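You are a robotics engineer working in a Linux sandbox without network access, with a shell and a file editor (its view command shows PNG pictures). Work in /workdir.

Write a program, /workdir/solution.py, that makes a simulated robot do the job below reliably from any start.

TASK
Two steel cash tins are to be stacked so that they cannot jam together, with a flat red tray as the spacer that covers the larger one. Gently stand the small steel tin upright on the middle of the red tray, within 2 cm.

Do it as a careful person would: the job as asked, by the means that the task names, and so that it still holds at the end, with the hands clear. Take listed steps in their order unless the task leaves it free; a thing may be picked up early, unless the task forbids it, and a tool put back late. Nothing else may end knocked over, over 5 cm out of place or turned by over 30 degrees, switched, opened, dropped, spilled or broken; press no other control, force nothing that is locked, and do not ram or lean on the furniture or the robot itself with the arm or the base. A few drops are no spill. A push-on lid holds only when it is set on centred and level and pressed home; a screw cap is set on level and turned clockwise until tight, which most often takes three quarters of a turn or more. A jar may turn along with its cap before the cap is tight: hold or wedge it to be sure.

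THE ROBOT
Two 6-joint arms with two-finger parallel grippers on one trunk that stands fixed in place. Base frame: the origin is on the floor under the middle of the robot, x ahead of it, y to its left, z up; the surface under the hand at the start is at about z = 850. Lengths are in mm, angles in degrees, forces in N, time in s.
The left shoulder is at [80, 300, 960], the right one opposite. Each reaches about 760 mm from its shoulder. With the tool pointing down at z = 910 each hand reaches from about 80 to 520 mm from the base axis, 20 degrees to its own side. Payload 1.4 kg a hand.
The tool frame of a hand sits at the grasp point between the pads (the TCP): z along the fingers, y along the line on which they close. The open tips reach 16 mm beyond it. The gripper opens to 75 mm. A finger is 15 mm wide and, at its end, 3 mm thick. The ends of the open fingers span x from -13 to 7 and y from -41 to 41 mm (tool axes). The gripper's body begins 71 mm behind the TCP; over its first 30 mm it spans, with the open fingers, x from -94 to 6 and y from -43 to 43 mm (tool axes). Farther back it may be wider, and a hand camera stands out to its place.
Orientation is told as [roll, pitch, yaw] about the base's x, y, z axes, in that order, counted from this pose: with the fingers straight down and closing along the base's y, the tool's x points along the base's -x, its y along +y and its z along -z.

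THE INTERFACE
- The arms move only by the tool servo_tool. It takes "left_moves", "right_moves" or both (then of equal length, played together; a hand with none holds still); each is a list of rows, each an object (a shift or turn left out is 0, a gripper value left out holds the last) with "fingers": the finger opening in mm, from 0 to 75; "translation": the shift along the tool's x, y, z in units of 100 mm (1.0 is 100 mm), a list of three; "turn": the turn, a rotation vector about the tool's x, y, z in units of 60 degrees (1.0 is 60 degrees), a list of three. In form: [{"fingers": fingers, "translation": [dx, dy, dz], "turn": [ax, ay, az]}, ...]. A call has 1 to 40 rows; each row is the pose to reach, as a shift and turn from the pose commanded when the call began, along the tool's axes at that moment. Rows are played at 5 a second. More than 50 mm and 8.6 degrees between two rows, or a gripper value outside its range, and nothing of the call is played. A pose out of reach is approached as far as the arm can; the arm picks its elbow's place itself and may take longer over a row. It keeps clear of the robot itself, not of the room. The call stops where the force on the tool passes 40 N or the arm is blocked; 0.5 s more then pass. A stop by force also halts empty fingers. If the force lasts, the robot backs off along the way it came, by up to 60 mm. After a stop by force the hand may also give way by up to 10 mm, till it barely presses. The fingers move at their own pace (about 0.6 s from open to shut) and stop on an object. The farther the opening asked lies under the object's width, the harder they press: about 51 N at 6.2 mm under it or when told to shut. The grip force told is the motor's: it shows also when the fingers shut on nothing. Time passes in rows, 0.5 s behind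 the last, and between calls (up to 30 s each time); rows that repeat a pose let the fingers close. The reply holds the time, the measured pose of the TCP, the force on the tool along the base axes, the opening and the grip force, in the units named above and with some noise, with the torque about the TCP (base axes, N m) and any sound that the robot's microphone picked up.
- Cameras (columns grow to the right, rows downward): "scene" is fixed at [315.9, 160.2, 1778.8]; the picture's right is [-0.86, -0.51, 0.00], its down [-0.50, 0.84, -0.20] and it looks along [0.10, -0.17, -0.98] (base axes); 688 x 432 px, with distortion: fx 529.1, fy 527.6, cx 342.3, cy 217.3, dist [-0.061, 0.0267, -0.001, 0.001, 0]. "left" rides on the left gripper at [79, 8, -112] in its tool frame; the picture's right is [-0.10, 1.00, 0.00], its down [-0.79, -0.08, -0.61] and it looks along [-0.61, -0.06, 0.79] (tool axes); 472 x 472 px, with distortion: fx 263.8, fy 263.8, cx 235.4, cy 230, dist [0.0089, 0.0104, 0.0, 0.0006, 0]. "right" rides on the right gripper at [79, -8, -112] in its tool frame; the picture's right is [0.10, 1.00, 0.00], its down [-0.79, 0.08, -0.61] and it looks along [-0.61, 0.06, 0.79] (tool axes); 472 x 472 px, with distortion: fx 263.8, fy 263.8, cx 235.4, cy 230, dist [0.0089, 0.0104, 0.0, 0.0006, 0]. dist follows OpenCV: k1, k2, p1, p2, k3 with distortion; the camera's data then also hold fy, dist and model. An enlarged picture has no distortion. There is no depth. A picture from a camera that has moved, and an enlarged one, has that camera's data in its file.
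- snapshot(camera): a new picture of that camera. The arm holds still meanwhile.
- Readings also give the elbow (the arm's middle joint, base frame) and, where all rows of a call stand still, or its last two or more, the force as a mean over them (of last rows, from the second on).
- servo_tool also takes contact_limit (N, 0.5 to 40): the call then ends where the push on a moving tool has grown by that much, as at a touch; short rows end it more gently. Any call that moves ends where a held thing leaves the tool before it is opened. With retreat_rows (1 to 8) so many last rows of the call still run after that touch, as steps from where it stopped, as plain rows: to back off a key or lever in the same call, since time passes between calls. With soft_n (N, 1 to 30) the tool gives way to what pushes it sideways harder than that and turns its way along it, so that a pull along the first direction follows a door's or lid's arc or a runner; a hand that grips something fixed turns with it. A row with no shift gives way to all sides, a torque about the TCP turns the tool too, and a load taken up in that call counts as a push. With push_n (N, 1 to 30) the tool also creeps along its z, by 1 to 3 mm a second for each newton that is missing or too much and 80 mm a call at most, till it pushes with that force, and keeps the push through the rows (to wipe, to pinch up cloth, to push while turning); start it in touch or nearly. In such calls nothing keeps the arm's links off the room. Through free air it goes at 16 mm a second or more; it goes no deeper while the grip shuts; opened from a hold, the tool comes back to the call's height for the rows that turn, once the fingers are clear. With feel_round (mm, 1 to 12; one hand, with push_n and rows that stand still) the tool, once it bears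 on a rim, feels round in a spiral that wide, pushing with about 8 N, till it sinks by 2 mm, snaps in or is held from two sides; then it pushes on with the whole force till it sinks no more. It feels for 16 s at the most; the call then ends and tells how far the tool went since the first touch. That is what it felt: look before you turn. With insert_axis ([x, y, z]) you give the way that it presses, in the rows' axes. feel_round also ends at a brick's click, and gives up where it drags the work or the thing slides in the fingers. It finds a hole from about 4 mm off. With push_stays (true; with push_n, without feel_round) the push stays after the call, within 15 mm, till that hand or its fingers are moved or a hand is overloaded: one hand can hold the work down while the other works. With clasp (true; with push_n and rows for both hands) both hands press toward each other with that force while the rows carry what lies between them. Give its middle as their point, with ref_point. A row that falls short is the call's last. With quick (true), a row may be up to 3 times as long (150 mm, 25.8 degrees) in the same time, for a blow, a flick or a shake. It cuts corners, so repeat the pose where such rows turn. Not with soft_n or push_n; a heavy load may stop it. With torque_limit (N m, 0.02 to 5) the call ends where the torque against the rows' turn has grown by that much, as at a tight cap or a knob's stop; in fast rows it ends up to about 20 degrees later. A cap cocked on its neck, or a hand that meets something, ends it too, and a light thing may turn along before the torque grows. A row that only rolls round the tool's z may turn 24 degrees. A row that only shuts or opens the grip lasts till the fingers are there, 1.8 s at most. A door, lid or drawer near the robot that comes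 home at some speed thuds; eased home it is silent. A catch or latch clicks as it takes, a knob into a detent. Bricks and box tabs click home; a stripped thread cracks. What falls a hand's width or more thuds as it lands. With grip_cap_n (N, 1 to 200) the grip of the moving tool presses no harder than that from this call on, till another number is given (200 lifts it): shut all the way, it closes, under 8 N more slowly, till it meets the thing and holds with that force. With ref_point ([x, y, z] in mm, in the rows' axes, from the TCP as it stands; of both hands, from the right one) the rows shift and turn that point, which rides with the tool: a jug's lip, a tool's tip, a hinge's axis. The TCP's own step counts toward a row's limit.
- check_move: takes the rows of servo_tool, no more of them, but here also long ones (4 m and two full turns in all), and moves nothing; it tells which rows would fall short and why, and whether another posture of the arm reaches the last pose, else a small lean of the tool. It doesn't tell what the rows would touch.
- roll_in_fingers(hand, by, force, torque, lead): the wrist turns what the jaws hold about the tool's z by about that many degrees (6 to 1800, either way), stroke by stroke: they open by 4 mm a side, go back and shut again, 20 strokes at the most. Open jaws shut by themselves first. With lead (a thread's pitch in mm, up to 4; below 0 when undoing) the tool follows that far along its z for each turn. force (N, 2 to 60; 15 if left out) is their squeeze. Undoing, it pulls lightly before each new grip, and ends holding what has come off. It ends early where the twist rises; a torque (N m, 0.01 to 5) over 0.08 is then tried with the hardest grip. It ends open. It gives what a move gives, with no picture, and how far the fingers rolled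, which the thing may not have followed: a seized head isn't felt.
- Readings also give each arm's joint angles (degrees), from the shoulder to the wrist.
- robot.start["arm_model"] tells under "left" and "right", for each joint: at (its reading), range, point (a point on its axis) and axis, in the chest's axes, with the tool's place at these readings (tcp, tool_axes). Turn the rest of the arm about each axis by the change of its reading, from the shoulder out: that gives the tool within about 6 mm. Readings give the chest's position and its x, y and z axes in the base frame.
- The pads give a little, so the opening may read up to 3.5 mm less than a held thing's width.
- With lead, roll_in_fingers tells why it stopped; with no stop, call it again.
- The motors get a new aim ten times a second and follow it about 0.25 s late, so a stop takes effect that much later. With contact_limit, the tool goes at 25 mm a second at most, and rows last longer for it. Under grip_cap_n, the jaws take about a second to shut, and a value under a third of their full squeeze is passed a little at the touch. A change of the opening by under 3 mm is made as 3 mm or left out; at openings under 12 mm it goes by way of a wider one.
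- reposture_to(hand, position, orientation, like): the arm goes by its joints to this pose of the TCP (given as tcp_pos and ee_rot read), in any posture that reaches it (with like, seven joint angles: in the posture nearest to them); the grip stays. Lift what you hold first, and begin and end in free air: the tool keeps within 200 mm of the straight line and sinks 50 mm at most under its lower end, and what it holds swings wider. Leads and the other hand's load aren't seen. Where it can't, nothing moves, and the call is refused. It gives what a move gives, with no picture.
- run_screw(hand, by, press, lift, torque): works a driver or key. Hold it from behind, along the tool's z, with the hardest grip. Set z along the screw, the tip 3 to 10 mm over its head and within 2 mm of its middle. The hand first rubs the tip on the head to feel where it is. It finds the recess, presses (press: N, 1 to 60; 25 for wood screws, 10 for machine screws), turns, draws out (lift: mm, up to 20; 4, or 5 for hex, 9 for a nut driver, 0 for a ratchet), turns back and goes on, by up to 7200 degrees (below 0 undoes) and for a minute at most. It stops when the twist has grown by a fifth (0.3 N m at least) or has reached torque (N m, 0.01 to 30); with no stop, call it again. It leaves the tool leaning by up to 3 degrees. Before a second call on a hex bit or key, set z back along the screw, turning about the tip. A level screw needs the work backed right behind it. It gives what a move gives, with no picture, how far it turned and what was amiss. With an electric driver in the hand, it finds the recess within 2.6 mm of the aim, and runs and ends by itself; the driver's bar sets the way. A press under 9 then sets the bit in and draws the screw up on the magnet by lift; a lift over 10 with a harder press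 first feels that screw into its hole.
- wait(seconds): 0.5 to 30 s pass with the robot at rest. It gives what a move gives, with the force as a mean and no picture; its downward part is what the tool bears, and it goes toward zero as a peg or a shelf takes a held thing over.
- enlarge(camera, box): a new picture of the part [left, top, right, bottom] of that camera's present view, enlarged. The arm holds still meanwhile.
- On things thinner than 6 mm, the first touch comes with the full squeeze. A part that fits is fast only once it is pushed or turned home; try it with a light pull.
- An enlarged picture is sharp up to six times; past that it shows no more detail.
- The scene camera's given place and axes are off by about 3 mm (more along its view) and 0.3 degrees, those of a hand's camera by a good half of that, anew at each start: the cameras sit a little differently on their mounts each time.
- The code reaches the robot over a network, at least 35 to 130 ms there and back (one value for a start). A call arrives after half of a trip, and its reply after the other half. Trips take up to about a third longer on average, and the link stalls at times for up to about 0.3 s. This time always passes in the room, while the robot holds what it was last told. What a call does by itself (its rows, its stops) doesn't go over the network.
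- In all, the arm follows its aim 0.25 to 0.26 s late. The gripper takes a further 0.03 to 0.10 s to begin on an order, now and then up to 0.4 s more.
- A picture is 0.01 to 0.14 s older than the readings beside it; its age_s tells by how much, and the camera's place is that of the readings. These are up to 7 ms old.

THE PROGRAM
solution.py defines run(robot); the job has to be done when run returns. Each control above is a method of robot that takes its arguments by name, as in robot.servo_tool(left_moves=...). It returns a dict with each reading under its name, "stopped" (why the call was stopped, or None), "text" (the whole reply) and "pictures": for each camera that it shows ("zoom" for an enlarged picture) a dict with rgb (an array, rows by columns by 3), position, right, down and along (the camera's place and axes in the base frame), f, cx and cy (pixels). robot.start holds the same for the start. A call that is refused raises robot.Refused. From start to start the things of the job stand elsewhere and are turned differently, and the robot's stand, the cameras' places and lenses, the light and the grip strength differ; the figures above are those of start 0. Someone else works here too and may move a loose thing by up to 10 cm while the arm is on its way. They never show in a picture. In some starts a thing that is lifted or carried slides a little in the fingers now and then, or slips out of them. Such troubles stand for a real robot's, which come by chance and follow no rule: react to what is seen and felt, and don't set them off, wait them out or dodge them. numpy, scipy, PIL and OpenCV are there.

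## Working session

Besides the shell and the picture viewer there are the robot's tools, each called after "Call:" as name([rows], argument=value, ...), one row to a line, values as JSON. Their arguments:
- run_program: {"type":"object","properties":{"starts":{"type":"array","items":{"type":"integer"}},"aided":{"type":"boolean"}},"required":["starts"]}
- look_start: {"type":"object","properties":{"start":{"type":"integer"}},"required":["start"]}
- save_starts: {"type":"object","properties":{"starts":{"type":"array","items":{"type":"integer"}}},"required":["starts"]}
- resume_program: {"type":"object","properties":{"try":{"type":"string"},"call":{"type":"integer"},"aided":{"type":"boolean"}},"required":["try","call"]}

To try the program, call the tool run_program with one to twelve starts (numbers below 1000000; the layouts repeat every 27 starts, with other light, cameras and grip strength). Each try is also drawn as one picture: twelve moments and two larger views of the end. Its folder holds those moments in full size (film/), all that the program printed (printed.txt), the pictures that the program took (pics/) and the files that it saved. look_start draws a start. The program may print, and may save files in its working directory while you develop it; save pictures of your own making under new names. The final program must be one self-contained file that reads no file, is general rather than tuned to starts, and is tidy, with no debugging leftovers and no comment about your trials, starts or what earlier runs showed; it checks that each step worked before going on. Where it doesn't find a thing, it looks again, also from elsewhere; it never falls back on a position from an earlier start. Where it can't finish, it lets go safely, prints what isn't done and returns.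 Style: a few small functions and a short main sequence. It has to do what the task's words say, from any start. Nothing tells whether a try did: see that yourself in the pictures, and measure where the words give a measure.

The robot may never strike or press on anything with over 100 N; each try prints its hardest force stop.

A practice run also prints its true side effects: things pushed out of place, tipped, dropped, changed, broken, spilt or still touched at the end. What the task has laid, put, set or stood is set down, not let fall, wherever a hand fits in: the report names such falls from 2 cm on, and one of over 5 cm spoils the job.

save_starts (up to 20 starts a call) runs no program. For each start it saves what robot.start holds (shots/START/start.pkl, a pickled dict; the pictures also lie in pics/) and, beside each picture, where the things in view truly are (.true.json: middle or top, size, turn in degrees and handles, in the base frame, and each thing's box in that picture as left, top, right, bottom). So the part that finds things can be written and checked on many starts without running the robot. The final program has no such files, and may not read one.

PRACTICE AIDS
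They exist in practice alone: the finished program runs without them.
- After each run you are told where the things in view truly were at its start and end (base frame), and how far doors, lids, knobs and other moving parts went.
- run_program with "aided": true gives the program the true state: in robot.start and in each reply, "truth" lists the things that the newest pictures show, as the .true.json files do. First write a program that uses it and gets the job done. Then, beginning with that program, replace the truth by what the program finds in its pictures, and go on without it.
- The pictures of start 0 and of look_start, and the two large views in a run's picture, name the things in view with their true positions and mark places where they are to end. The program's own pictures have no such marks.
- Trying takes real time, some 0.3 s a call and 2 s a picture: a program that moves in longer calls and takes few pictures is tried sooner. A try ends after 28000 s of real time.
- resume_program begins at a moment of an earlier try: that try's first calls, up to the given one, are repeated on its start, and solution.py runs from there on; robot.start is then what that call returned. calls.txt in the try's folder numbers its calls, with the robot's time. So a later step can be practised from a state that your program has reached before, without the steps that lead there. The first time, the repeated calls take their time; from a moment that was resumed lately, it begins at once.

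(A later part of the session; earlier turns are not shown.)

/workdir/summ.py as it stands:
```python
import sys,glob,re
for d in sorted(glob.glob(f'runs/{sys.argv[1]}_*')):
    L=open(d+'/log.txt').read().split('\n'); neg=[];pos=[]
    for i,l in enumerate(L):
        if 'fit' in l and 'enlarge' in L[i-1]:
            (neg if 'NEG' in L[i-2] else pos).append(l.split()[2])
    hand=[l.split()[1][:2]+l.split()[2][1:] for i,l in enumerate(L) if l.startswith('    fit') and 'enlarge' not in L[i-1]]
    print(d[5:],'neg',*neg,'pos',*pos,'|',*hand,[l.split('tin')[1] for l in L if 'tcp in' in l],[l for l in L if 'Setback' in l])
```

Call:
run_program(starts=[2001,2002,2003,2004,2005,2006,2007,2008,2009,2010,2011,2012])

```text
start 2001: the program ran to its end; ended at 149 s after 108 calls; force stops 0; side effects: none; picture: runs/010_start2001/film.png
truly, at the start (base frame, mm): cash tin middle [510.0, -90.0, 867.0], turned -90.0 degrees; cash tray middle [550.0, 100.0, 890.0], turned 0.0 degrees; coin middle [526.0, -116.0, 855.0], turned -118.0 degrees; coin middle [526.0, -90.0, 855.0], turned 8.0 degrees; hand vacuum middle [620.0, -359.0, 926.0], turned -85.0 degrees; cash tin middle [550.0, 100.0, 867.0], turned -90.0 degrees; coin middle [526.0, -64.0, 855.0], turned -136.0 degrees; humidifier dial middle [665.0, 285.0, 900.0], turned to 0.0 degrees (shut 0.0, open 120.0); dusters drawer middle [530.0, 136.0, 695.0], slid to 0.0 (shut 0.0, open 336.0); filling jug middle [707.0, 492.0, 920.0], turned 110.0 degrees; humidifier middle [770.0, 320.0, 945.0], turned -90.0 degrees; humidifier lid middle [763.0, 320.0, 1048.0], turned to -0.0 degrees (shut 0.0, open 100.0); kitchen scale tare button middle [714.0, -5.0, 869.0], slid to -0.0 (shut 0.0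, open 2.0); bin bags drawer middle [530.0, 136.0, 515.0], slid to 0.0 (shut 0.0, open 336.0); cleaners cupboard door middle [406.0, -369.0, 448.0], turned to 0.0 degrees (shut 0.0, open 100.0)
truly, at the end (base frame, mm): cash tin middle [562.0, 139.0, 905.0], turned -112.0 degrees; cash tray middle [558.0, 140.0, 890.0], turned -21.0 degrees; hand vacuum middle [620.0, -359.0, 926.0], turned -85.0 degrees; coin middle [587.0, 159.0, 893.0], turned -158.0 degrees; coin middle [578.0, 136.0, 893.0], turned -13.0 degrees; coin middle [568.0, 110.0, 893.0], turned -140.0 degrees; cash tin middle [550.0, 100.0, 867.0], turned -90.0 degrees; humidifier dial middle [665.0, 285.0, 900.0], turned to 0.0 degrees (shut 0.0, open 120.0); coin middle [566.0, 74.0, 855.0], turned -53.0 degrees; kitchen scale tare button middle [714.0, -5.0, 869.0], slid to -0.0 (shut 0.0, open 2.0); cleaners cupboard door middle [406.0, -369.0, 448.0], turned to 0.0 degrees (shut 0.0, open 100.0)
truly, parts that move: humidifier dial turns from 0 (shut) to 120 (open) degrees: 0 at the start, 0 to 0 on the way, 0 at the end; dusters drawer slides from 0 (shut) to 336 (open) mm: 0 at the start, 0 to 0 on the way, 0 at the end; humidifier lid turns from 0 (shut) to 100 (open) degrees: -0 at the start, -0 to -0 on the way, -0 at the end; kitchen scale tare button slides from 0 (shut) to 2 (open) mm: -0 at the start, -0 to -0 on the way, -0 at the end; bin bags drawer slides from 0 (shut) to 336 (open) mm: 0 at the start, 0 to 0 on the way, 0 at the end; cleaners cupboard door turns from 0 (shut) to 100 (open) degrees: 0 at the start, 0 to 0 on the way, 0 at the end
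Setback: the tray is not where it was expected.
Done: the tin stands on the middle of the tray.

start 2002: the program ran to its end; ended at 66 s after 48 calls; force stops 0; side effects: none; picture: runs/010_start2002/film.png
truly, at the start (base frame, mm): cash tin middle [510.0, -90.0, 867.0], turned -90.0 degrees; cash tray middle [550.0, 100.0, 890.0], turned 0.0 degrees; coin middle [526.0, -116.0, 855.0], turned -118.0 degrees; hand vacuum middle [620.0, -359.0, 926.0], turned -85.0 degrees; coin middle [526.0, -90.0, 855.0], turned 8.0 degrees; cash tin middle [550.0, 100.0, 867.0], turned -90.0 degrees; humidifier dial middle [665.0, 285.0, 900.0], turned to 0.0 degrees (shut 0.0, open 120.0); coin middle [526.0, -64.0, 855.0], turned -136.0 degrees; dusters drawer middle [530.0, 136.0, 695.0], slid to 0.0 (shut 0.0, open 336.0); hand vacuum power button middle [627.0, -439.0, 1002.0], slid to -0.0 (shut 0.0, open 2.0); filling jug middle [707.0, 492.0, 920.0], turned 110.0 degrees; humidifier middle [770.0, 320.0, 945.0], turned -90.0 degrees; humidifier lid middle [763.0, 320.0, 1048.0], turned to -0.0 degrees (shut 0.0, open 100.0); bin bags drawer middle [530.0, 136.0, 515.0], slid to 0.0 (shut 0.0, open 336.0); kitchen scale tare button middle [714.0, -5.0, 869.0], slid to -0.0 (shut 0.0, open 2.0); cleaners cupboard door middle [406.0, -369.0, 448.0], turned to 0.0 degrees (shut 0.0, open 100.0)
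truly, at the end (base frame, mm): cash tin middle [556.0, 100.0, 905.0], turned -89.0 degrees; cash tray middle [550.0, 100.0, 890.0], turned 0.0 degrees; hand vacuum middle [620.0, -359.0, 926.0], turned -85.0 degrees; hand vacuum power button middle [627.0, -439.0, 1002.0], slid to -0.0 (shut 0.0, open 2.0); coin middle [571.0, 126.0, 893.0], turned -135.0 degrees; cash tin middle [550.0, 100.0, 867.0], turned -90.0 degrees; coin middle [572.0, 99.0, 893.0], turned 8.0 degrees; humidifier dial middle [665.0, 285.0, 900.0], turned to 0.0 degrees (shut 0.0, open 120.0); coin middle [573.0, 74.0, 893.0], turned -117.0 degrees; dusters drawer middle [530.0, 136.0, 695.0], slid to 0.0 (shut 0.0, open 336.0); kitchen scale tare button middle [714.0, -5.0, 869.0], slid to -0.0 (shut 0.0, open 2.0); filling jug middle [707.0, 492.0, 920.0], turned 110.0 degrees; cleaners cupboard door middle [406.0, -369.0, 448.0], turned to 0.0 degrees (shut 0.0, open 100.0)
truly, parts that move: humidifier dial turns from 0 (shut) to 120 (open) degrees: 0 at the start, 0 to 0 on the way, 0 at the end; dusters drawer slides from 0 (shut) to 336 (open) mm: 0 at the start, 0 to 0 on the way, 0 at the end; hand vacuum power button slides from 0 (shut) to 2 (open) mm: -0 at the start, -0 to -0 on the way, -0 at the end; humidifier lid turns from 0 (shut) to 100 (open) degrees: -0 at the start, -0 to -0 on the way, -0 at the end; bin bags drawer slides from 0 (shut) to 336 (open) mm: 0 at the start, 0 to 0 on the way, 0 at the end; kitchen scale tare button slides from 0 (shut) to 2 (open) mm: -0 at the start, -0 to -0 on the way, -0 at the end; cleaners cupboard door turns from 0 (shut) to 100 (open) degrees: 0 at the start, 0 to 0 on the way, 0 at the end
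Done: the tin stands on the middle of the tray.

start 2003: the program ran to its end; ended at 74 s after 59 calls; force stops 0; side effects: none; picture: runs/010_start2003/film.png
truly, at the start (base frame, mm): cash tin middle [510.0, -90.0, 867.0], turned -90.0 degrees; cash tray middle [550.0, 100.0, 890.0], turned 0.0 degrees; coin middle [526.0, -116.0, 855.0], turned -118.0 degrees; hand vacuum middle [620.0, -359.0, 926.0], turned -85.0 degrees; coin middle [526.0, -90.0, 855.0], turned 8.0 degrees; cash tin middle [550.0, 100.0, 867.0], turned -90.0 degrees; humidifier dial middle [665.0, 285.0, 900.0], turned to 0.0 degrees (shut 0.0, open 120.0); coin middle [526.0, -64.0, 855.0], turned -136.0 degrees; dusters drawer middle [530.0, 136.0, 695.0], slid to 0.0 (shut 0.0, open 336.0); filling jug middle [707.0, 492.0, 920.0], turned 110.0 degrees; humidifier middle [770.0, 320.0, 945.0], turned -90.0 degrees; humidifier lid middle [763.0, 320.0, 1048.0], turned to -0.0 degrees (shut 0.0, open 100.0); bin bags drawer middle [530.0, 136.0, 515.0], slid to 0.0 (shut 0.0, open 336.0); kitchen scale tare button middle [714.0, -5.0, 869.0], slid to -0.0 (shut 0.0, open 2.0); cleaners cupboard door middle [406.0, -369.0, 448.0], turned to 0.0 degrees (shut 0.0, open 100.0)
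truly, at the end (base frame, mm): cash tin middle [557.0, 99.0, 905.0], turned -90.0 degrees; cash tray middle [550.0, 100.0, 890.0], turned 0.0 degrees; hand vacuum middle [620.0, -359.0, 926.0], turned -85.0 degrees; coin middle [572.0, 124.0, 893.0], turned -136.0 degrees; coin middle [573.0, 99.0, 893.0], turned 8.0 degrees; humidifier dial middle [665.0, 285.0, 900.0], turned to 0.0 degrees (shut 0.0, open 120.0); coin middle [573.0, 72.0, 893.0], turned -118.0 degrees; dusters drawer middle [530.0, 136.0, 695.0], slid to 0.0 (shut 0.0, open 336.0); kitchen scale tare button middle [714.0, -5.0, 869.0], slid to -0.0 (shut 0.0, open 2.0); filling jug middle [707.0, 492.0, 920.0], turned 110.0 degrees; cleaners cupboard door middle [406.0, -369.0, 448.0], turned to 0.0 degrees (shut 0.0, open 100.0)
truly, parts that move: humidifier dial turns from 0 (shut) to 120 (open) degrees: 0 at the start, 0 to 0 on the way, 0 at the end; dusters drawer slides from 0 (shut) to 336 (open) mm: 0 at the start, 0 to 0 on the way, 0 at the end; humidifier lid turns from 0 (shut) to 100 (open) degrees: -0 at the start, -0 to -0 on the way, -0 at the end; bin bags drawer slides from 0 (shut) to 336 (open) mm: 0 at the start, 0 to 0 on the way, 0 at the end; kitchen scale tare button slides from 0 (shut) to 2 (open) mm: -0 at the start, -0 to -0 on the way, -0 at the end; cleaners cupboard door turns from 0 (shut) to 100 (open) degrees: 0 at the start, 0 to 0 on the way, 0 at the end
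Done: the tin stands on the middle of the tray.

start 2004: the program ran to its end; ended at 65 s after 50 calls; force stops 0; side effects: none; picture: runs/010_start2004/film.png
truly, at the start (base frame, mm): cash tin middle [510.0, -40.0, 867.0], turned -90.0 degrees; cash tray middle [550.0, 150.0, 890.0], turned 0.0 degrees; cash tin middle [550.0, 150.0, 867.0], turned -90.0 degrees; hand vacuum middle [620.0, -309.0, 926.0], turned -85.0 degrees; dusters drawer middle [530.0, 186.0, 695.0], slid to 0.0 (shut 0.0, open 336.0); coin middle [526.0, -66.0, 855.0], turned -118.0 degrees; humidifier dial middle [665.0, 335.0, 900.0], turned to 0.0 degrees (shut 0.0, open 120.0); coin middle [526.0, -40.0, 855.0], turned 8.0 degrees; coin middle [526.0, -14.0, 855.0], turned -136.0 degrees; humidifier middle [770.0, 370.0, 945.0], turned -90.0 degrees; filling jug middle [707.0, 542.0, 920.0], turned 110.0 degrees; humidifier lid middle [763.0, 370.0, 1048.0], turned to -0.0 degrees (shut 0.0, open 100.0); kitchen scale tare button middle [714.0, 45.0, 869.0], slid to -0.0 (shut 0.0, open 2.0); bin bags drawer middle [530.0, 186.0, 515.0], slid to 0.0 (shut 0.0, open 336.0); cleaners cupboard door middle [406.0, -319.0, 448.0], turned to 0.0 degrees (shut 0.0, open 100.0)
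truly, at the end (base frame, mm): cash tin middle [558.0, 150.0, 905.0], turned -90.0 degrees; cash tray middle [550.0, 150.0, 890.0], turned 0.0 degrees; hand vacuum middle [620.0, -309.0, 926.0], turned -85.0 degrees; coin middle [574.0, 176.0, 893.0], turned -136.0 degrees; coin middle [574.0, 150.0, 893.0], turned 8.0 degrees; coin middle [574.0, 124.0, 893.0], turned -118.0 degrees; humidifier dial middle [665.0, 335.0, 900.0], turned to 0.0 degrees (shut 0.0, open 120.0); dusters drawer middle [530.0, 186.0, 695.0], slid to 0.0 (shut 0.0, open 336.0); cleaners cupboard door middle [406.0, -319.0, 448.0], turned to 0.0 degrees (shut 0.0, open 100.0)
truly, parts that move: dusters drawer slides from 0 (shut) to 336 (open) mm: 0 at the start, 0 to 0 on the way, 0 at the end; humidifier dial turns from 0 (shut) to 120 (open) degrees: 0 at the start, 0 to 0 on the way, 0 at the end; humidifier lid turns from 0 (shut) to 100 (open) degrees: -0 at the start, -0 to -0 on the way, -0 at the end; kitchen scale tare button slides from 0 (shut) to 2 (open) mm: -0 at the start, -0 to -0 on the way, -0 at the end; bin bags drawer slides from 0 (shut) to 336 (open) mm: 0 at the start, 0 to 0 on the way, 0 at the end; cleaners cupboard door turns from 0 (shut) to 100 (open) degrees: 0 at the start, 0 to 0 on the way, 0 at the end
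Done: the tin stands on the middle of the tray.

start 2005: the program ran to its end; ended at 55 s after 41 calls; force stops 0; side effects: none; picture: runs/010_start2005/film.png
truly, at the start (base frame, mm): cash tin middle [510.0, -40.0, 867.0], turned -90.0 degrees; cash tray middle [550.0, 150.0, 890.0], turned 0.0 degrees; cash tin middle [550.0, 150.0, 867.0], turned -90.0 degrees; hand vacuum middle [620.0, -309.0, 926.0], turned -85.0 degrees; dusters drawer middle [530.0, 186.0, 695.0], slid to 0.0 (shut 0.0, open 336.0); coin middle [526.0, -66.0, 855.0], turned -118.0 degrees; humidifier dial middle [665.0, 335.0, 900.0], turned to 0.0 degrees (shut 0.0, open 120.0); hand vacuum power button middle [627.0, -389.0, 1002.0], slid to -0.0 (shut 0.0, open 2.0); coin middle [526.0, -40.0, 855.0], turned 8.0 degrees; coin middle [526.0, -14.0, 855.0], turned -136.0 degrees; humidifier middle [770.0, 370.0, 945.0], turned -90.0 degrees; filling jug middle [707.0, 542.0, 920.0], turned 110.0 degrees; kitchen scale tare button middle [714.0, 45.0, 869.0], slid to -0.0 (shut 0.0, open 2.0); humidifier lid middle [763.0, 370.0, 1048.0], turned to -0.0 degrees (shut 0.0, open 100.0); bin bags drawer middle [530.0, 186.0, 515.0], slid to 0.0 (shut 0.0, open 336.0); cleaners cupboard door middle [406.0, -319.0, 448.0], turned to 0.0 degrees (shut 0.0, open 100.0)
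truly, at the end (base frame, mm): cash tin middle [553.0, 149.0, 905.0], turned -91.0 degrees; cash tray middle [550.0, 150.0, 890.0], turned 0.0 degrees; hand vacuum middle [620.0, -309.0, 926.0], turned -85.0 degrees; hand vacuum power button middle [627.0, -389.0, 1002.0], slid to -0.0 (shut 0.0, open 2.0); coin middle [569.0, 174.0, 893.0], turned -137.0 degrees; coin middle [569.0, 149.0, 893.0], turned 7.0 degrees; coin middle [569.0, 123.0, 893.0], turned -119.0 degrees; humidifier dial middle [665.0, 335.0, 900.0], turned to 0.0 degrees (shut 0.0, open 120.0); dusters drawer middle [530.0, 186.0, 695.0], slid to 0.0 (shut 0.0, open 336.0); cleaners cupboard door middle [406.0, -319.0, 448.0], turned to 0.0 degrees (shut 0.0, open 100.0)
truly, parts that move: dusters drawer slides from 0 (shut) to 336 (open) mm: 0 at the start, 0 to 0 on the way, 0 at the end; humidifier dial turns from 0 (shut) to 120 (open) degrees: 0 at the start, 0 to 0 on the way, 0 at the end; hand vacuum power button slides from 0 (shut) to 2 (open) mm: -0 at the start, -0 to -0 on the way, -0 at the end; kitchen scale tare button slides from 0 (shut) to 2 (open) mm: -0 at the start, -0 to -0 on the way, -0 at the end; humidifier lid turns from 0 (shut) to 100 (open) degrees: -0 at the start, -0 to -0 on the way, -0 at the end; bin bags drawer slides from 0 (shut) to 336 (open) mm: 0 at the start, 0 to 0 on the way, 0 at the end; cleaners cupboard door turns from 0 (shut) to 100 (open) degrees: 0 at the start, 0 to 0 on the way, 0 at the end
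Done: the tin stands on the middle of the tray.

start 2006: the program ran to its end; ended at 54 s after 40 calls; force stops 0; side effects: none; picture: runs/010_start2006/film.png
truly, at the start (base frame, mm): cash tin middle [510.0, -140.0, 867.0], turned -90.0 degrees; cash tray middle [550.0, 50.0, 890.0], turned 0.0 degrees; coin middle [526.0, -166.0, 855.0], turned -118.0 degrees; coin middle [526.0, -140.0, 855.0], turned 8.0 degrees; coin middle [526.0, -114.0, 855.0], turned -136.0 degrees; hand vacuum middle [620.0, -409.0, 926.0], turned -85.0 degrees; humidifier dial middle [665.0, 235.0, 900.0], turned to 0.0 degrees (shut 0.0, open 120.0); cash tin middle [550.0, 50.0, 867.0], turned -90.0 degrees; dusters drawer middle [530.0, 86.0, 695.0], slid to 0.0 (shut 0.0, open 336.0); hand vacuum power button middle [627.0, -489.0, 1002.0], slid to -0.0 (shut 0.0, open 2.0); filling jug middle [707.0, 442.0, 920.0], turned 110.0 degrees; humidifier middle [770.0, 270.0, 945.0], turned -90.0 degrees; kitchen scale tare button middle [714.0, -55.0, 869.0], slid to -0.0 (shut 0.0, open 2.0); humidifier lid middle [763.0, 270.0, 1048.0], turned to -0.0 degrees (shut 0.0, open 100.0); roll button middle [682.0, 615.0, 1040.0], slid to -0.0 (shut 0.0, open 3.0); bin bags drawer middle [530.0, 86.0, 515.0], slid to 0.0 (shut 0.0, open 336.0)
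truly, at the end (base frame, mm): cash tin middle [555.0, 51.0, 905.0], turned -89.0 degrees; cash tray middle [550.0, 50.0, 890.0], turned 0.0 degrees; humidifier dial middle [665.0, 235.0, 900.0], turned to 0.0 degrees (shut 0.0, open 120.0); coin middle [571.0, 78.0, 893.0], turned -136.0 degrees; cash tin middle [550.0, 50.0, 867.0], turned -90.0 degrees; coin middle [571.0, 52.0, 893.0], turned 8.0 degrees; dusters drawer middle [530.0, 86.0, 695.0], slid to 0.0 (shut 0.0, open 336.0); coin middle [571.0, 24.0, 893.0], turned -119.0 degrees; filling jug middle [707.0, 442.0, 920.0], turned 110.0 degrees; hand vacuum power button middle [627.0, -489.0, 1002.0], slid to -0.0 (shut 0.0, open 2.0); hand vacuum middle [620.0, -409.0, 926.0], turned -85.0 degrees; humidifier middle [770.0, 270.0, 945.0], turned -90.0 degrees; humidifier lid middle [763.0, 270.0, 1048.0], turned to -0.0 degrees (shut 0.0, open 100.0); roll button middle [682.0, 615.0, 1040.0], slid to -0.0 (shut 0.0, open 3.0); bin bags drawer middle [530.0, 86.0, 515.0], slid to 0.0 (shut 0.0, open 336.0)
truly, parts that move: humidifier dial turns from 0 (shut) to 120 (open) degrees: 0 at the start, 0 to 0 on the way, 0 at the end; dusters drawer slides from 0 (shut) to 336 (open) mm: 0 at the start, 0 to 0 on the way, 0 at the end; hand vacuum power button slides from 0 (shut) to 2 (open) mm: -0 at the start, -0 to -0 on the way, -0 at the end; kitchen scale tare button slides from 0 (shut) to 2 (open) mm: -0 at the start, -0 to -0 on the way, -0 at the end; humidifier lid turns from 0 (shut) to 100 (open) degrees: -0 at the start, -0 to -0 on the way, -0 at the end; roll button slides from 0 (shut) to 3 (open) mm: -0 at the start, -0 to -0 on the way, -0 at the end; bin bags drawer slides from 0 (shut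) to 336 (open) mm: 0 at the start, 0 to 0 on the way, 0 at the end
Done: the tin stands on the middle of the tray.

start 2007: the program ran to its end; ended at 65 s after 48 calls; force stops 0; side effects: none; picture: runs/010_start2007/film.png
truly, at the start (base frame, mm): cash tin middle [510.0, -140.0, 867.0], turned -90.0 degrees; cash tray middle [550.0, 50.0, 890.0], turned 0.0 degrees; coin middle [526.0, -166.0, 855.0], turned -118.0 degrees; coin middle [526.0, -140.0, 855.0], turned 8.0 degrees; coin middle [526.0, -114.0, 855.0], turned -136.0 degrees; hand vacuum middle [620.0, -409.0, 926.0], turned -85.0 degrees; humidifier dial middle [665.0, 235.0, 900.0], turned to 0.0 degrees (shut 0.0, open 120.0); cash tin middle [550.0, 50.0, 867.0], turned -90.0 degrees; dusters drawer middle [530.0, 86.0, 695.0], slid to 0.0 (shut 0.0, open 336.0); hand vacuum power button middle [627.0, -489.0, 1002.0], slid to -0.0 (shut 0.0, open 2.0); filling jug middle [707.0, 442.0, 920.0], turned 110.0 degrees; humidifier middle [770.0, 270.0, 945.0], turned -90.0 degrees; kitchen scale tare button middle [714.0, -55.0, 869.0], slid to -0.0 (shut 0.0, open 2.0); humidifier lid middle [763.0, 270.0, 1048.0], turned to -0.0 degrees (shut 0.0, open 100.0)
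truly, at the end (base frame, mm): cash tin middle [555.0, 51.0, 905.0], turned -89.0 degrees; cash tray middle [550.0, 50.0, 890.0], turned 0.0 degrees; coin middle [567.0, 90.0, 903.0], turned 0.0 degrees; humidifier dial middle [665.0, 235.0, 900.0], turned to 0.0 degrees (shut 0.0, open 120.0); coin middle [566.0, 77.0, 893.0], turned -139.0 degrees; cash tin middle [550.0, 50.0, 867.0], turned -90.0 degrees; coin middle [570.0, 39.0, 893.0], turned -120.0 degrees; dusters drawer middle [530.0, 86.0, 695.0], slid to 0.0 (shut 0.0, open 336.0); hand vacuum middle [620.0, -409.0, 926.0], turned -85.0 degrees; filling jug middle [707.0, 442.0, 920.0], turned 110.0 degrees; hand vacuum power button middle [627.0, -489.0, 1002.0], slid to -0.0 (shut 0.0, open 2.0); humidifier middle [770.0, 270.0, 945.0], turned -90.0 degrees; humidifier lid middle [763.0, 270.0, 1048.0], turned to -0.0 degrees (shut 0.0, open 100.0)
truly, parts that move: humidifier dial turns from 0 (shut) to 120 (open) degrees: 0 at the start, 0 to 0 on the way, 0 at the end; dusters drawer slides from 0 (shut) to 336 (open) mm: 0 at the start, 0 to 0 on the way, 0 at the end; hand vacuum power button slides from 0 (shut) to 2 (open) mm: -0 at the start, -0 to -0 on the way, -0 at the end; kitchen scale tare button slides from 0 (shut) to 2 (open) mm: -0 at the start, -0 to -0 on the way, -0 at the end; humidifier lid turns from 0 (shut) to 100 (open) degrees: -0 at the start, -0 to -0 on the way, -0 at the end; bin bags drawer slides from 0 (shut) to 336 (open) mm: 0 at the start, 0 to 0 on the way, 0 at the end
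Done: the tin stands on the middle of the tray.

start 2008: the program ran to its end; ended at 74 s after 57 calls; force stops 0; side effects: none; picture: runs/010_start2008/film.png
truly, at the start (base frame, mm): cash tin middle [510.0, -40.0, 867.0], turned -90.0 degrees; cash tray middle [550.0, 150.0, 890.0], turned 0.0 degrees; cash tin middle [550.0, 150.0, 867.0], turned -90.0 degrees; hand vacuum middle [620.0, -309.0, 926.0], turned -85.0 degrees; dusters drawer middle [530.0, 186.0, 695.0], slid to 0.0 (shut 0.0, open 336.0); coin middle [526.0, -66.0, 855.0], turned -118.0 degrees; humidifier dial middle [665.0, 335.0, 900.0], turned to 0.0 degrees (shut 0.0, open 120.0); hand vacuum power button middle [627.0, -389.0, 1002.0], slid to -0.0 (shut 0.0, open 2.0); coin middle [526.0, -40.0, 855.0], turned 8.0 degrees; coin middle [526.0, -14.0, 855.0], turned -136.0 degrees; humidifier middle [770.0, 370.0, 945.0], turned -90.0 degrees; filling jug middle [707.0, 542.0, 920.0], turned 110.0 degrees; kitchen scale tare button middle [714.0, 45.0, 869.0], slid to -0.0 (shut 0.0, open 2.0); humidifier lid middle [763.0, 370.0, 1048.0], turned to -0.0 degrees (shut 0.0, open 100.0); bin bags drawer middle [530.0, 186.0, 515.0], slid to 0.0 (shut 0.0, open 336.0); cleaners cupboard door middle [406.0, -319.0, 448.0], turned to 0.0 degrees (shut 0.0, open 100.0)
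truly, at the end (base frame, mm): cash tin middle [557.0, 149.0, 905.0], turned -90.0 degrees; cash tray middle [550.0, 150.0, 890.0], turned 0.0 degrees; hand vacuum middle [620.0, -309.0, 926.0], turned -85.0 degrees; hand vacuum power button middle [627.0, -389.0, 1002.0], slid to -0.0 (shut 0.0, open 2.0); coin middle [573.0, 176.0, 893.0], turned -136.0 degrees; cash tin middle [550.0, 150.0, 867.0], turned -90.0 degrees; coin middle [572.0, 147.0, 893.0], turned 6.0 degrees; coin middle [573.0, 124.0, 893.0], turned -119.0 degrees; humidifier dial middle [665.0, 335.0, 900.0], turned to 0.0 degrees (shut 0.0, open 120.0); dusters drawer middle [530.0, 186.0, 695.0], slid to 0.0 (shut 0.0, open 336.0); cleaners cupboard door middle [406.0, -319.0, 448.0], turned to 0.0 degrees (shut 0.0, open 100.0)
truly, parts that move: dusters drawer slides from 0 (shut) to 336 (open) mm: 0 at the start, 0 to 0 on the way, 0 at the end; humidifier dial turns from 0 (shut) to 120 (open) degrees: 0 at the start, 0 to 0 on the way, 0 at the end; hand vacuum power button slides from 0 (shut) to 2 (open) mm: -0 at the start, -0 to -0 on the way, -0 at the end; kitchen scale tare button slides from 0 (shut) to 2 (open) mm: -0 at the start, -0 to -0 on the way, -0 at the end; humidifier lid turns from 0 (shut) to 100 (open) degrees: -0 at the start, -0 to -0 on the way, -0 at the end; bin bags drawer slides from 0 (shut) to 336 (open) mm: 0 at the start, 0 to 0 on the way, 0 at the end; cleaners cupboard door turns from 0 (shut) to 100 (open) degrees: 0 at the start, 0 to 0 on the way, 0 at the end
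Done: the tin stands on the middle of the tray.

start 2009: the program ran to its end; ended at 70 s after 55 calls; force stops 0; side effects: none; picture: runs/010_start2009/film.png
truly, at the start (base frame, mm): cash tin middle [510.0, 10.0, 867.0], turned -90.0 degrees; cash tray middle [550.0, 200.0, 890.0], turned 0.0 degrees; cash tin middle [550.0, 200.0, 867.0], turned -90.0 degrees; hand vacuum middle [620.0, -259.0, 926.0], turned -85.0 degrees; dusters drawer middle [530.0, 236.0, 695.0], slid to 0.0 (shut 0.0, open 336.0); hand vacuum power button middle [627.0, -339.0, 1002.0], slid to -0.0 (shut 0.0, open 2.0); humidifier dial middle [665.0, 385.0, 900.0], turned to 0.0 degrees (shut 0.0, open 120.0); coin middle [526.0, 36.0, 855.0], turned -136.0 degrees; coin middle [526.0, -16.0, 855.0], turned -118.0 degrees; coin middle [526.0, 10.0, 855.0], turned 8.0 degrees; kitchen scale tare button middle [714.0, 95.0, 869.0], slid to -0.0 (shut 0.0, open 2.0); humidifier middle [770.0, 420.0, 945.0], turned -90.0 degrees; bin bags drawer middle [530.0, 236.0, 515.0], slid to 0.0 (shut 0.0, open 336.0); humidifier lid middle [763.0, 420.0, 1048.0], turned to -0.0 degrees (shut 0.0, open 100.0); kitchen scale middle [800.0, 150.0, 859.0], turned -90.0 degrees; filling jug middle [707.0, 592.0, 920.0], turned 110.0 degrees
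truly, at the end (base frame, mm): cash tin middle [556.0, 201.0, 905.0], turned -90.0 degrees; cash tray middle [550.0, 200.0, 890.0], turned 0.0 degrees; hand vacuum middle [620.0, -259.0, 926.0], turned -85.0 degrees; hand vacuum power button middle [627.0, -339.0, 1002.0], slid to -0.0 (shut 0.0, open 2.0); coin middle [572.0, 226.0, 893.0], turned -136.0 degrees; cash tin middle [550.0, 200.0, 867.0], turned -90.0 degrees; coin middle [572.0, 200.0, 893.0], turned 7.0 degrees; coin middle [572.0, 174.0, 893.0], turned -119.0 degrees; humidifier dial middle [665.0, 385.0, 900.0], turned to 0.0 degrees (shut 0.0, open 120.0); dusters drawer middle [530.0, 236.0, 695.0], slid to 0.0 (shut 0.0, open 336.0); cleaners cupboard door middle [406.0, -269.0, 448.0], turned to 0.0 degrees (shut 0.0, open 100.0)
truly, parts that move: dusters drawer slides from 0 (shut) to 336 (open) mm: 0 at the start, 0 to 0 on the way, 0 at the end; hand vacuum power button slides from 0 (shut) to 2 (open) mm: -0 at the start, -0 to -0 on the way, -0 at the end; humidifier dial turns from 0 (shut) to 120 (open) degrees: 0 at the start, 0 to 0 on the way, 0 at the end; kitchen scale tare button slides from 0 (shut) to 2 (open) mm: -0 at the start, -0 to -0 on the way, -0 at the end; bin bags drawer slides from 0 (shut) to 336 (open) mm: 0 at the start, 0 to 0 on the way, 0 at the end; humidifier lid turns from 0 (shut) to 100 (open) degrees: -0 at the start, -0 to -0 on the way, -0 at the end; cleaners cupboard door turns from 0 (shut) to 100 (open) degrees: 0 at the start, 0 to 0 on the way, 0 at the end
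Done: the tin stands on the middle of the tray.

start 2010: the program ran to its end; ended at 68 s after 53 calls; force stops 0; side effects: none; picture: runs/010_start2010/film.png
truly, at the start (base frame, mm): cash tin middle [510.0, -40.0, 867.0], turned -90.0 degrees; cash tray middle [550.0, 150.0, 890.0], turned 0.0 degrees; cash tin middle [550.0, 150.0, 867.0], turned -90.0 degrees; hand vacuum middle [620.0, -309.0, 926.0], turned -85.0 degrees; dusters drawer middle [530.0, 186.0, 695.0], slid to 0.0 (shut 0.0, open 336.0); coin middle [526.0, -66.0, 855.0], turned -118.0 degrees; humidifier dial middle [665.0, 335.0, 900.0], turned to 0.0 degrees (shut 0.0, open 120.0); hand vacuum power button middle [627.0, -389.0, 1002.0], slid to -0.0 (shut 0.0, open 2.0); coin middle [526.0, -40.0, 855.0], turned 8.0 degrees; coin middle [526.0, -14.0, 855.0], turned -136.0 degrees; humidifier middle [770.0, 370.0, 945.0], turned -90.0 degrees; filling jug middle [707.0, 542.0, 920.0], turned 110.0 degrees; humidifier lid middle [763.0, 370.0, 1048.0], turned to -0.0 degrees (shut 0.0, open 100.0); kitchen scale tare button middle [714.0, 45.0, 869.0], slid to -0.0 (shut 0.0, open 2.0); bin bags drawer middle [530.0, 186.0, 515.0], slid to 0.0 (shut 0.0, open 336.0); cleaners cupboard door middle [406.0, -319.0, 448.0], turned to 0.0 degrees (shut 0.0, open 100.0)
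truly, at the end (base frame, mm): cash tin middle [556.0, 152.0, 905.0], turned -90.0 degrees; cash tray middle [550.0, 150.0, 890.0], turned 0.0 degrees; hand vacuum middle [620.0, -309.0, 926.0], turned -85.0 degrees; hand vacuum power button middle [627.0, -389.0, 1002.0], slid to -0.0 (shut 0.0, open 2.0); coin middle [571.0, 178.0, 893.0], turned -136.0 degrees; cash tin middle [550.0, 150.0, 867.0], turned -90.0 degrees; coin middle [572.0, 153.0, 893.0], turned 8.0 degrees; coin middle [572.0, 127.0, 893.0], turned -118.0 degrees; humidifier dial middle [665.0, 335.0, 900.0], turned to 0.0 degrees (shut 0.0, open 120.0); dusters drawer middle [530.0, 186.0, 695.0], slid to 0.0 (shut 0.0, open 336.0); cleaners cupboard door middle [406.0, -319.0, 448.0], turned to 0.0 degrees (shut 0.0, open 100.0)
truly, parts that move: dusters drawer slides from 0 (shut) to 336 (open) mm: 0 at the start, 0 to 0 on the way, 0 at the end; humidifier dial turns from 0 (shut) to 120 (open) degrees: 0 at the start, 0 to 0 on the way, 0 at the end; hand vacuum power button slides from 0 (shut) to 2 (open) mm: -0 at the start, -0 to -0 on the way, -0 at the end; humidifier lid turns from 0 (shut) to 100 (open) degrees: -0 at the start, -0 to -0 on the way, -0 at the end; kitchen scale tare button slides from 0 (shut) to 2 (open) mm: -0 at the start, -0 to -0 on the way, -0 at the end; bin bags drawer slides from 0 (shut) to 336 (open) mm: 0 at the start, 0 to 0 on the way, 0 at the end; cleaners cupboard door turns from 0 (shut) to 100 (open) degrees: 0 at the start, 0 to 0 on the way, 0 at the end
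Done: the tin stands on the middle of the tray.

start 2011: the program ran to its end; ended at 63 s after 47 calls; force stops 0; side effects: none; picture: runs/010_start2011/film.png
truly, at the start (base frame, mm): cash tin middle [460.0, 10.0, 867.0], turned -90.0 degrees; cash tray middle [500.0, 200.0, 890.0], turned 0.0 degrees; hand vacuum middle [570.0, -259.0, 926.0], turned -85.0 degrees; cash tin middle [500.0, 200.0, 867.0], turned -90.0 degrees; dusters drawer middle [480.0, 236.0, 695.0], slid to 0.0 (shut 0.0, open 336.0); coin middle [476.0, -16.0, 855.0], turned -118.0 degrees; coin middle [476.0, 36.0, 855.0], turned -136.0 degrees; humidifier dial middle [615.0, 385.0, 900.0], turned to 0.0 degrees (shut 0.0, open 120.0); coin middle [476.0, 10.0, 855.0], turned 8.0 degrees; kitchen scale tare button middle [664.0, 95.0, 869.0], slid to -0.0 (shut 0.0, open 2.0); bin bags drawer middle [480.0, 236.0, 515.0], slid to 0.0 (shut 0.0, open 336.0); humidifier middle [720.0, 420.0, 945.0], turned -90.0 degrees; cleaners cupboard door middle [356.0, -269.0, 448.0], turned to 0.0 degrees (shut 0.0, open 100.0); room shampoo bottle middle [830.0, -200.0, 924.0], turned -90.0 degrees
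truly, at the end (base frame, mm): cash tin middle [508.0, 201.0, 905.0], turned -89.0 degrees; cash tray middle [500.0, 200.0, 890.0], turned 0.0 degrees; hand vacuum middle [570.0, -259.0, 926.0], turned -85.0 degrees; coin middle [523.0, 228.0, 893.0], turned -135.0 degrees; cash tin middle [500.0, 200.0, 867.0], turned -90.0 degrees; coin middle [524.0, 202.0, 893.0], turned 9.0 degrees; coin middle [524.0, 176.0, 893.0], turned -117.0 degrees; humidifier dial middle [615.0, 385.0, 900.0], turned to 0.0 degrees (shut 0.0, open 120.0); humidifier lid middle [713.0, 420.0, 1048.0], turned to -0.0 degrees (shut 0.0, open 100.0); humidifier middle [720.0, 420.0, 945.0], turned -90.0 degrees; kitchen scale tare button middle [664.0, 95.0, 869.0], slid to -0.0 (shut 0.0, open 2.0); room shampoo bottle middle [830.0, -200.0, 924.0], turned -90.0 degrees; filling jug middle [657.0, 592.0, 920.0], turned 110.0 degrees
truly, parts that move: dusters drawer slides from 0 (shut) to 336 (open) mm: 0 at the start, 0 to 0 on the way, 0 at the end; humidifier dial turns from 0 (shut) to 120 (open) degrees: 0 at the start, 0 to 0 on the way, 0 at the end; kitchen scale tare button slides from 0 (shut) to 2 (open) mm: -0 at the start, -0 to -0 on the way, -0 at the end; bin bags drawer slides from 0 (shut) to 336 (open) mm: 0 at the start, 0 to 0 on the way, 0 at the end; cleaners cupboard door turns from 0 (shut) to 100 (open) degrees: 0 at the start, 0 to 0 on the way, 0 at the end; humidifier lid turns from 0 (shut) to 100 (open) degrees: -0 at the start, -0 to -0 on the way, -0 at the end
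Done: the tin stands on the middle of the tray.

start 2012: the program ran to its end; ended at 66 s after 52 calls; force stops 0; side effects: none; picture: runs/010_start2012/film.png
truly, at the start (base frame, mm): cash tin middle [460.0, -40.0, 867.0], turned -90.0 degrees; cash tray middle [500.0, 150.0, 890.0], turned 0.0 degrees; cash tin middle [500.0, 150.0, 867.0], turned -90.0 degrees; hand vacuum middle [570.0, -309.0, 926.0], turned -85.0 degrees; humidifier dial middle [615.0, 335.0, 900.0], turned to 0.0 degrees (shut 0.0, open 120.0); hand vacuum power button middle [577.0, -389.0, 1002.0], slid to -0.0 (shut 0.0, open 2.0); dusters drawer middle [480.0, 186.0, 695.0], slid to 0.0 (shut 0.0, open 336.0); coin middle [476.0, -66.0, 855.0], turned -118.0 degrees; coin middle [476.0, -40.0, 855.0], turned 8.0 degrees; coin middle [476.0, -14.0, 855.0], turned -136.0 degrees; humidifier middle [720.0, 370.0, 945.0], turned -90.0 degrees; filling jug middle [657.0, 542.0, 920.0], turned 110.0 degrees; humidifier lid middle [713.0, 370.0, 1048.0], turned to -0.0 degrees (shut 0.0, open 100.0); kitchen scale tare button middle [664.0, 45.0, 869.0], slid to -0.0 (shut 0.0, open 2.0); bin bags drawer middle [480.0, 186.0, 515.0], slid to 0.0 (shut 0.0, open 336.0); kitchen scale middle [750.0, 100.0, 859.0], turned -90.0 degrees
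truly, at the end (base frame, mm): cash tin middle [506.0, 148.0, 905.0], turned -90.0 degrees; cash tray middle [500.0, 150.0, 890.0], turned 0.0 degrees; hand vacuum middle [570.0, -309.0, 926.0], turned -85.0 degrees; hand vacuum power button middle [577.0, -389.0, 1002.0], slid to -0.0 (shut 0.0, open 2.0); coin middle [523.0, 159.0, 893.0], turned -137.0 degrees; coin middle [520.0, 137.0, 894.0], turned -123.0 degrees; coin middle [522.0, 121.0, 893.0], turned 12.0 degrees; humidifier dial middle [615.0, 335.0, 900.0], turned to 0.0 degrees (shut 0.0, open 120.0); dusters drawer middle [480.0, 186.0, 695.0], slid to 0.0 (shut 0.0, open 336.0); humidifier lid middle [713.0, 370.0, 1048.0], turned to -0.0 degrees (shut 0.0, open 100.0); filling jug middle [657.0, 542.0, 920.0], turned 110.0 degrees; humidifier middle [720.0, 370.0, 945.0], turned -90.0 degrees; cleaners cupboard door middle [356.0, -319.0, 448.0], turned to 0.0 degrees (shut 0.0, open 100.0); kitchen scale tare button middle [664.0, 45.0, 869.0], slid to -0.0 (shut 0.0, open 2.0); room shampoo bottle middle [830.0, -250.0, 924.0], turned -90.0 degrees
truly, parts that move: humidifier dial turns from 0 (shut) to 120 (open) degrees: 0 at the start, 0 to 0 on the way, 0 at the end; hand vacuum power button slides from 0 (shut) to 2 (open) mm: -0 at the start, -0 to -0 on the way, -0 at the end; dusters drawer slides from 0 (shut) to 336 (open) mm: 0 at the start, 0 to 0 on the way, 0 at the end; humidifier lid turns from 0 (shut) to 100 (open) degrees: -0 at the start, -0 to -0 on the way, -0 at the end; kitchen scale tare button slides from 0 (shut) to 2 (open) mm: -0 at the start, -0 to -0 on the way, -0 at the end; bin bags drawer slides from 0 (shut) to 336 (open) mm: 0 at the start, 0 to 0 on the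 way, 0 at the end; cleaners cupboard door turns from 0 (shut) to 100 (open) degrees: 0 at the start, 0 to 0 on the way, 0 at the end
Done: the tin stands on the middle of the tray.
```

```bash
cd /workdir; python summ.py 010; grep -v "go left" runs/010_start2001/log.txt | cut -c1-170 | grep -v "lower<lower" | head -75
```

```text
010_start2001 neg pos 0.92 0.93 0.72 0.93 0.71 0.85 | ti.66 ti.67 ti.64 ti.70 tr.35 ti.70 ti.69 ti.65 ti.65 ti.75 tr.81 ti.76 tr.85 ti.77 tr.81 [' [ 2.2 41.4 28.8]', ' [ 2.9 41.8 30. ]'] ['PRINT Setback: the tray is not where it was expected.']
010_start2002 neg pos 0.94 0.84 0.95 0.80 | ti.63 ti.65 ti.69 ti.62 ti.63 ti.73 tr.84 ti.71 tr.89 [' [-1.5 40.7 29.8]'] []
010_start2003 neg pos 0.91 0.82 0.92 0.85 | ti.64 ti.59 ti.64 ti.68 ti.63 ti.63 ti.73 tr.85 ti.71 tr.90 [' [ 2.2 42.9 30.4]'] []
010_start2004 neg pos 0.98 0.94 0.98 0.90 | ti.71 ti.65 ti.70 ti.62 ti.61 ti.74 tr.89 ti.67 tr.90 [' [-2.6 41.1 32.1]'] []
010_start2005 neg pos 0.77 0.87 0.78 0.79 | ti.73 ti.67 ti.61 ti.75 tr.88 ti.74 tr.90 [' [ 1.2 39.6 29.3]'] []
010_start2006 neg pos 0.76 0.87 0.76 0.86 | ti.81 ti.81 ti.77 ti.73 tr.84 ti.70 tr.88 [' [  3.7 -39.5  31.4]'] []
010_start2007 neg pos 0.76 0.83 0.76 0.83 | ti.83 ti.80 ti.81 ti.73 ti.73 tr.81 ti.78 tr.82 ti.74 tr.85 [' [  4.6 -38.1  30.2]'] []
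010_start2008 neg pos 0.89 0.87 0.88 0.84 | ti.72 ti.71 ti.70 ti.67 ti.65 ti.68 ti.71 tr.86 ti.73 tr.84 ti.73 tr.92 [' [ 0.9 38.6 32.2]'] []
010_start2009 neg pos 0.84 0.88 0.76 0.80 | ti.68 ti.68 ti.71 ti.62 ti.73 tr.87 ti.73 tr.87 ti.71 tr.88 ti.74 tr.90 [' [ 3.  40.4 31.9]'] []
010_start2010 neg pos 0.89 0.82 0.81 0.78 | ti.66 ti.77 ti.74 ti.71 ti.66 ti.75 tr.86 ti.76 tr.87 ti.71 tr.90 [' [ 3.6 38.3 29.8]'] []
010_start2011 neg pos 0.74 0.85 0.69 0.74 | ti.72 ti.72 ti.70 ti.65 ti.75 tr.87 ti.73 tr.90 ti.69 tr.93 [' [ 4.  40.2 30.7]'] []
010_start2012 neg pos 0.80 0.83 0.82 0.82 | ti.71 ti.68 ti.69 ti.63 ti.73 tr.87 ti.71 tr.90 [' [ 1.4 39.3 29.9]'] []
1 snapshot {'camera': 'scene'} 
2 enlarge {'camera': 'scene', 'box': [336, 121, 473, 258]} 
    fit tray 0.92 [554.8 101.  887.2] [-0.1 -0.   0. ] moved [0.8 1.  3.2]
3 enlarge {'camera': 'scene', 'box': [339, 234, 476, 372]} 
    fit tin 0.93 [515.6 -87.7 848.6] [-0.  -0.   0.1] moved [-0.4  2.3 -1.4]
4 check every row is in reach
5 move<go<rise_to<pick_up<put_on_tra l n 7 d 72 r 0.0 [393.0, 301.9, 959.2] [0.2, 1.5, -0.4] F [ 0  0 -2] w 74.9 t 5.8 
6 fingers<pick_up<put_on_tray l n 1 d 0 r 0.0 [393.2, 301.9, 959.9] [0.3, 1.2, -0.4] F [ 1 -1 -1] w 31.7 t 6.8 
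7 move<go<pick_up<put_on_tray l n 16 d 353 r 46.2 [444.4, -45.7, 968.5] [2.5, -45.0, -1.9] F [-3  4 -1] w 31.7 t 10.6 
8 snapshot {'camera': 'left'} 
    fit tin 0.66 [512.6 -72.6 841.8] [ 5.5  2.7 -1.7] moved [-2.8 15.2 -8.2]
9 move<go<pick_up<put_on_tray l n 7 d 81 r 6.5 [507.8, -41.1, 920.2] [10.1, -42.9, -8.2] F [-8  9 -2] w 31.7 t 13.4 
10 move<go<pick_up<put_on_tray l n 2 d 3 r 1.2 [511.2, -45.2, 920.6] [9.9, -42.1, -8.9] F [-4  3  0] w 31.7 t 14.4 
11 snapshot {'camera': 'left'} 
    fit tin 0.67 [511.6 -75.6 845.6] [ 5.4  3.4 -2.9] moved [-3.2  1.8  1.2]
12 move<go<pick_up<put_on_tray l n 7 d 42 r 1.3 [515.0, -38.6, 883.9] [9.5, -41.4, -9.4] F [ 0 -2  1] w 31.7 t 17.3 
13 move<go<pick_up<put_on_tray l n 2 d 7 r 0.4 [513.6, -37.5, 870.8] [10.7, -40.2, -10.4] F [-5  6 -1] w 31.7 t 18.3 
14 move<go<pick_up<put_on_tray l n 3 d 10 r 1.2 [520.1, -44.6, 879.9] [9.5, -41.6, -9.8] F [-7  6 -1] w 31.7 t 19.6 
15 move<go<pick_up<put_on_tray l n 2 d 3 r 0.5 [520.2, -43.9, 880.0] [9.5, -41.6, -9.7] F [ 2 -2  0] w 31.7 t 20.6 
16 move<go<pick_up<put_on_tray l n 2 d 3 r 0.5 [517.4, -41.9, 876.4] [9.9, -40.8, -10.1] F [ 2 -3  1] w 31.7 t 21.7 
17 snapshot {'camera': 'left'} 
    fit tin 0.64 [512.8 -81.1 844.5] [ 5.5  2.6 -2.3] moved [-1.2 -1.2 -0.9]
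18 fingers<pick_up<put_on_tray l n 5 d 0 r 0.0 [518.0, -42.7, 877.1] [9.6, -41.0, -9.9] F [0 0 1] w 2.2 t 24.3 
19 move<lift_off<put_on_tray l n 3 d 11 r 0.0 [514.9, -40.1, 881.4] [10.6, -39.9, -10.5] F [-3  4 -2] w 2.2 t 25.5 
20 move<lift_off<put_on_tray l n 3 d 8 r 1.3 [517.7, -42.7, 887.9] [10.0, -40.5, -10.1] F [-5  4 -2] w 2.2 t 26.8 
21 move<go<rise_to<put_on_tray l n 7 d 62 r 0.0 [519.8, -46.5, 941.5] [10.9, -39.5, -10.9] F [ 4 -3  1] w 2.2 t 29.0 
    tcp in tin [ 2.2 41.4 28.8]
22 move<go<line_up<line_up<put_on_tra l n 12 d 194 r 3.3 [504.0, 146.1, 952.0] [9.4, -40.0, -6.6] F [-4  1 -5] w 2.2 t 32.1 
23 move<go<line_up<line_up<put_on_tra l n 2 d 9 r 1.5 [518.6, 143.8, 961.0] [8.3, -43.4, -6.7] F [ 4 -2  1] w 2.2 t 33.1 
24 move<go<line_up<line_up<put_on_tra l n 2 d 17 r 2.4 [511.8, 147.5, 949.5] [9.2, -41.8, -7.4] F [ 3 -2  1] w 2.2 t 34.1 
25 snapshot {'camera': 'left'} 
    fit tin 0.70 [510.2 110.9 914.1] [ 7.2 -1.1 -0.6] moved [ 1.7  2.1 -3.1]
    fit tray 0.35 [538.3 143.2 879.9] [ 14.5  11.6 -11.9] moved [-12.8  30.6   3. ]
PRINT Setback: the tray is not where it was expected.
26 move<lift_off<clear l n 3 d 11 r 0.0 [509.1, 147.4, 952.1] [9.5, -41.0, -7.8] F [ 3 -2 -2] w 2.2 t 36.8 
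27 move<lift_off<clear l n 3 d 9 r 0.9 [512.4, 147.3, 961.2] [9.2, -41.5, -7.5] F [-1  0 -2] w 2.2 t 38.1 
28 move<go<clear l n 11 d 190 r 2.2 [521.1, -40.6, 957.4] [9.1, -42.4, -9.6] F [ 4 -4  3] w 2.2 t 40.9 
29 move<go<clear l n 2 d 5 r 1.4 [517.5, -40.7, 951.5] [11.0, -39.7, -10.7] F [ 7 -6  2] w 2.2 t 42.0 
30 move<go<clear l n 2 d 10 r 1.7 [517.8, -43.2, 954.8] [10.0, -40.8, -10.2] F [ 3 -3 -1] w 2.2 t 43.0 
31 move<go<clear l n 2 d 6 r 0.4 [520.3, -45.6, 968.3] [8.8, -41.9, -9.1] F [ 8 -8  2] w 2.2 t 44.1 
32 move<go<clear l n 2 d 8 r 1.1 [515.1, -40.0, 952.1] [10.2, -40.3, -10.1] F [-4  5 -5] w 2.2 t 45.2 
    resting [518.  -42.7 877.1]
52 fingers<let_go<clear l n 2 d 0 r 0.0 [517.0, -41.6, 878.1] [9.8, -40.8, -10.1] F [-2  2  0] w 14.0 t 72.5 
53 move<lift_off<park<clear l n 3 d 11 r 0.0 [514.9, -39.4, 881.0] [10.6, -39.9, -10.6] F [-5  4 -1] w 14.0 t 73.7 
54 move<lift_off<park<clear l n 3 d 9 r 1.1 [517.1, -41.7, 886.6] [10.3, -40.3, -10.5] F [-5  5 -2] w 14.0 t 74.9 
55 fingers<park<clear l n 1 d 0 r 0.0 [517.3, -42.6, 887.0] [10.1, -40.5, -10.4] F [-2  3 -1] w 32.0 t 76.0 
56 move<go<rise_to<park<clear l n 9 d 88 r 0.0 [523.1, -48.8, 968.2] [8.8, -42.1, -9.8] F [-2  2  1] w 32.0 t 78.0 
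57 move<go<park<clear l n 16 d 436 r 3.8 [312.7, 322.9, 1046.2] [8.8, -41.2, -5.7] F [ 1 -2  0] w 32.0 t 81.9 
58 move<go<park<clear l n 3 d 47 r 1.5 [305.5, 334.5, 1002.9] [7.8, -42.4, -5.4] F [ 1 -2  4] w 32.0 t 83.1 
59 snapshot {'camera': 'scene'} 
60 enlarge {'camera': 'scene', 'box': [337, 100, 472, 235]} 
    fit tray 0.72 [562.4 139.8 889.7] [ -0.1  -0.1 -21.3] moved [-1.6 -0.2  5.7]
61 enlarge {'camera': 'scene', 'box': [341, 234, 479, 371]} 
    fit tin 0.93 [520.6 -88.5 847.8] [-0.  -0.  -0.8] moved [ 0.6  1.5 -2.2]
62 check every row is in reach
63 fingers<pick_up<put_on_tray l n 1 d 0 r 0.0 [305.2, 334.6, 1002.5] [7.8, -42.3, -5.3] F [ 2 -1  2] w 32.0 t 87.3 
64 move<go<pick_up<put_on_tray l n 18 d 411 r 2.0 [445.5, -40.6, 919.7] [9.3, -42.2, -8.0] F [-3  5 -2] w 32.0 t 91.5 
65 move<go<pick_up<put_on_tray l n 3 d 41 r 1.0 [452.1, -50.8, 959.1] [10.4, -42.0, -8.1] F [-4  6 -2] w 32.0 t 92.8 
66 snapshot {'camera': 'left'} 
    fit tin 0.70 [518.5 -75.1 843.8] [ 5.9  2.5 -2.3] moved [ 2.8  2.5 -0.4]
67 move<go<pick_up<put_on_tray l n 6 d 73 r 1.5 [511.1, -41.5, 920.2] [11.5, -41.9, -9.5] F [-4  4  1] w 32.0 t 95.4 
68 move<go<pick_up<put_on_tray l n 2 d 6 r 1.0 [514.9, -46.8, 921.9] [10.6, -42.2, -10.1] F [-5  4 -1] w 32.0 t 96.4 
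69 snapshot {'camera': 'left'} 
    fit tin 0.69 [517.2 -76.6 845.6] [ 5.5  3.3 -3.3] moved [-2.8  2.6 -0. ]
70 move<go<pick_up<put_on_tray l n 7 d 44 r 1.3 [523.3, -42.2, 881.0] [9.8, -41.6, -10.1] F [-4  3  0] w 32.0 t 99.2 
71 move<go<pick_up<put_on_tray l n 2 d 2 r 0.4 [523.3, -42.1, 879.8] [9.9, -41.5, -10.2] F [-4  4  0] w 32.0 t 100.3 
72 snapshot {'camera': 'left'} 
    fit tin 0.65 [517.6 -81.4 844. ] [ 5.8  2.8 -3. ] moved [-1.8 -0.7 -1.2]
73 move<go<pick_up<put_on_tray l n 2 d 4 r 0.5 [521.7, -43.6, 877.0] [10.1, -41.3, -10.5] F [-5  5  1] w 32.0 t 102.1 
74 snapshot {'camera': 'left'} 
    fit tin 0.65 [516.4 -83.5 844.1] [ 5.5  2.7 -3.1] moved [-1.3 -1.8 -0.1]
75 fingers<pick_up<put_on_tray l n 5 d 0 r 0.0 [522.9, -45.0, 878.0] [9.7, -41.7, -10.3] F [-3  3  1] w 2.2 t 104.8 
76 move<lift_off<put_on_tray l n 3 d 11 r 0.0 [521.4, -43.3, 881.4] [10.6, -40.7, -10.9] F [-5  6 -2] w 2.2 t 106.1 
77 move<lift_off<put_on_tray l n 3 d 8 r 1.2 [521.8, -44.0, 883.4] [10.5, -40.8, -10.8] F [-3  2 -2] w 2.2 t 107.3 
78 move<lift_off<put_on_tray l n 2 d 6 r 1.1 [522.9, -45.3, 884.7] [10.1, -41.3, -10.5] F [ 1 -1 -2] w 2.2 t 108.4 
```

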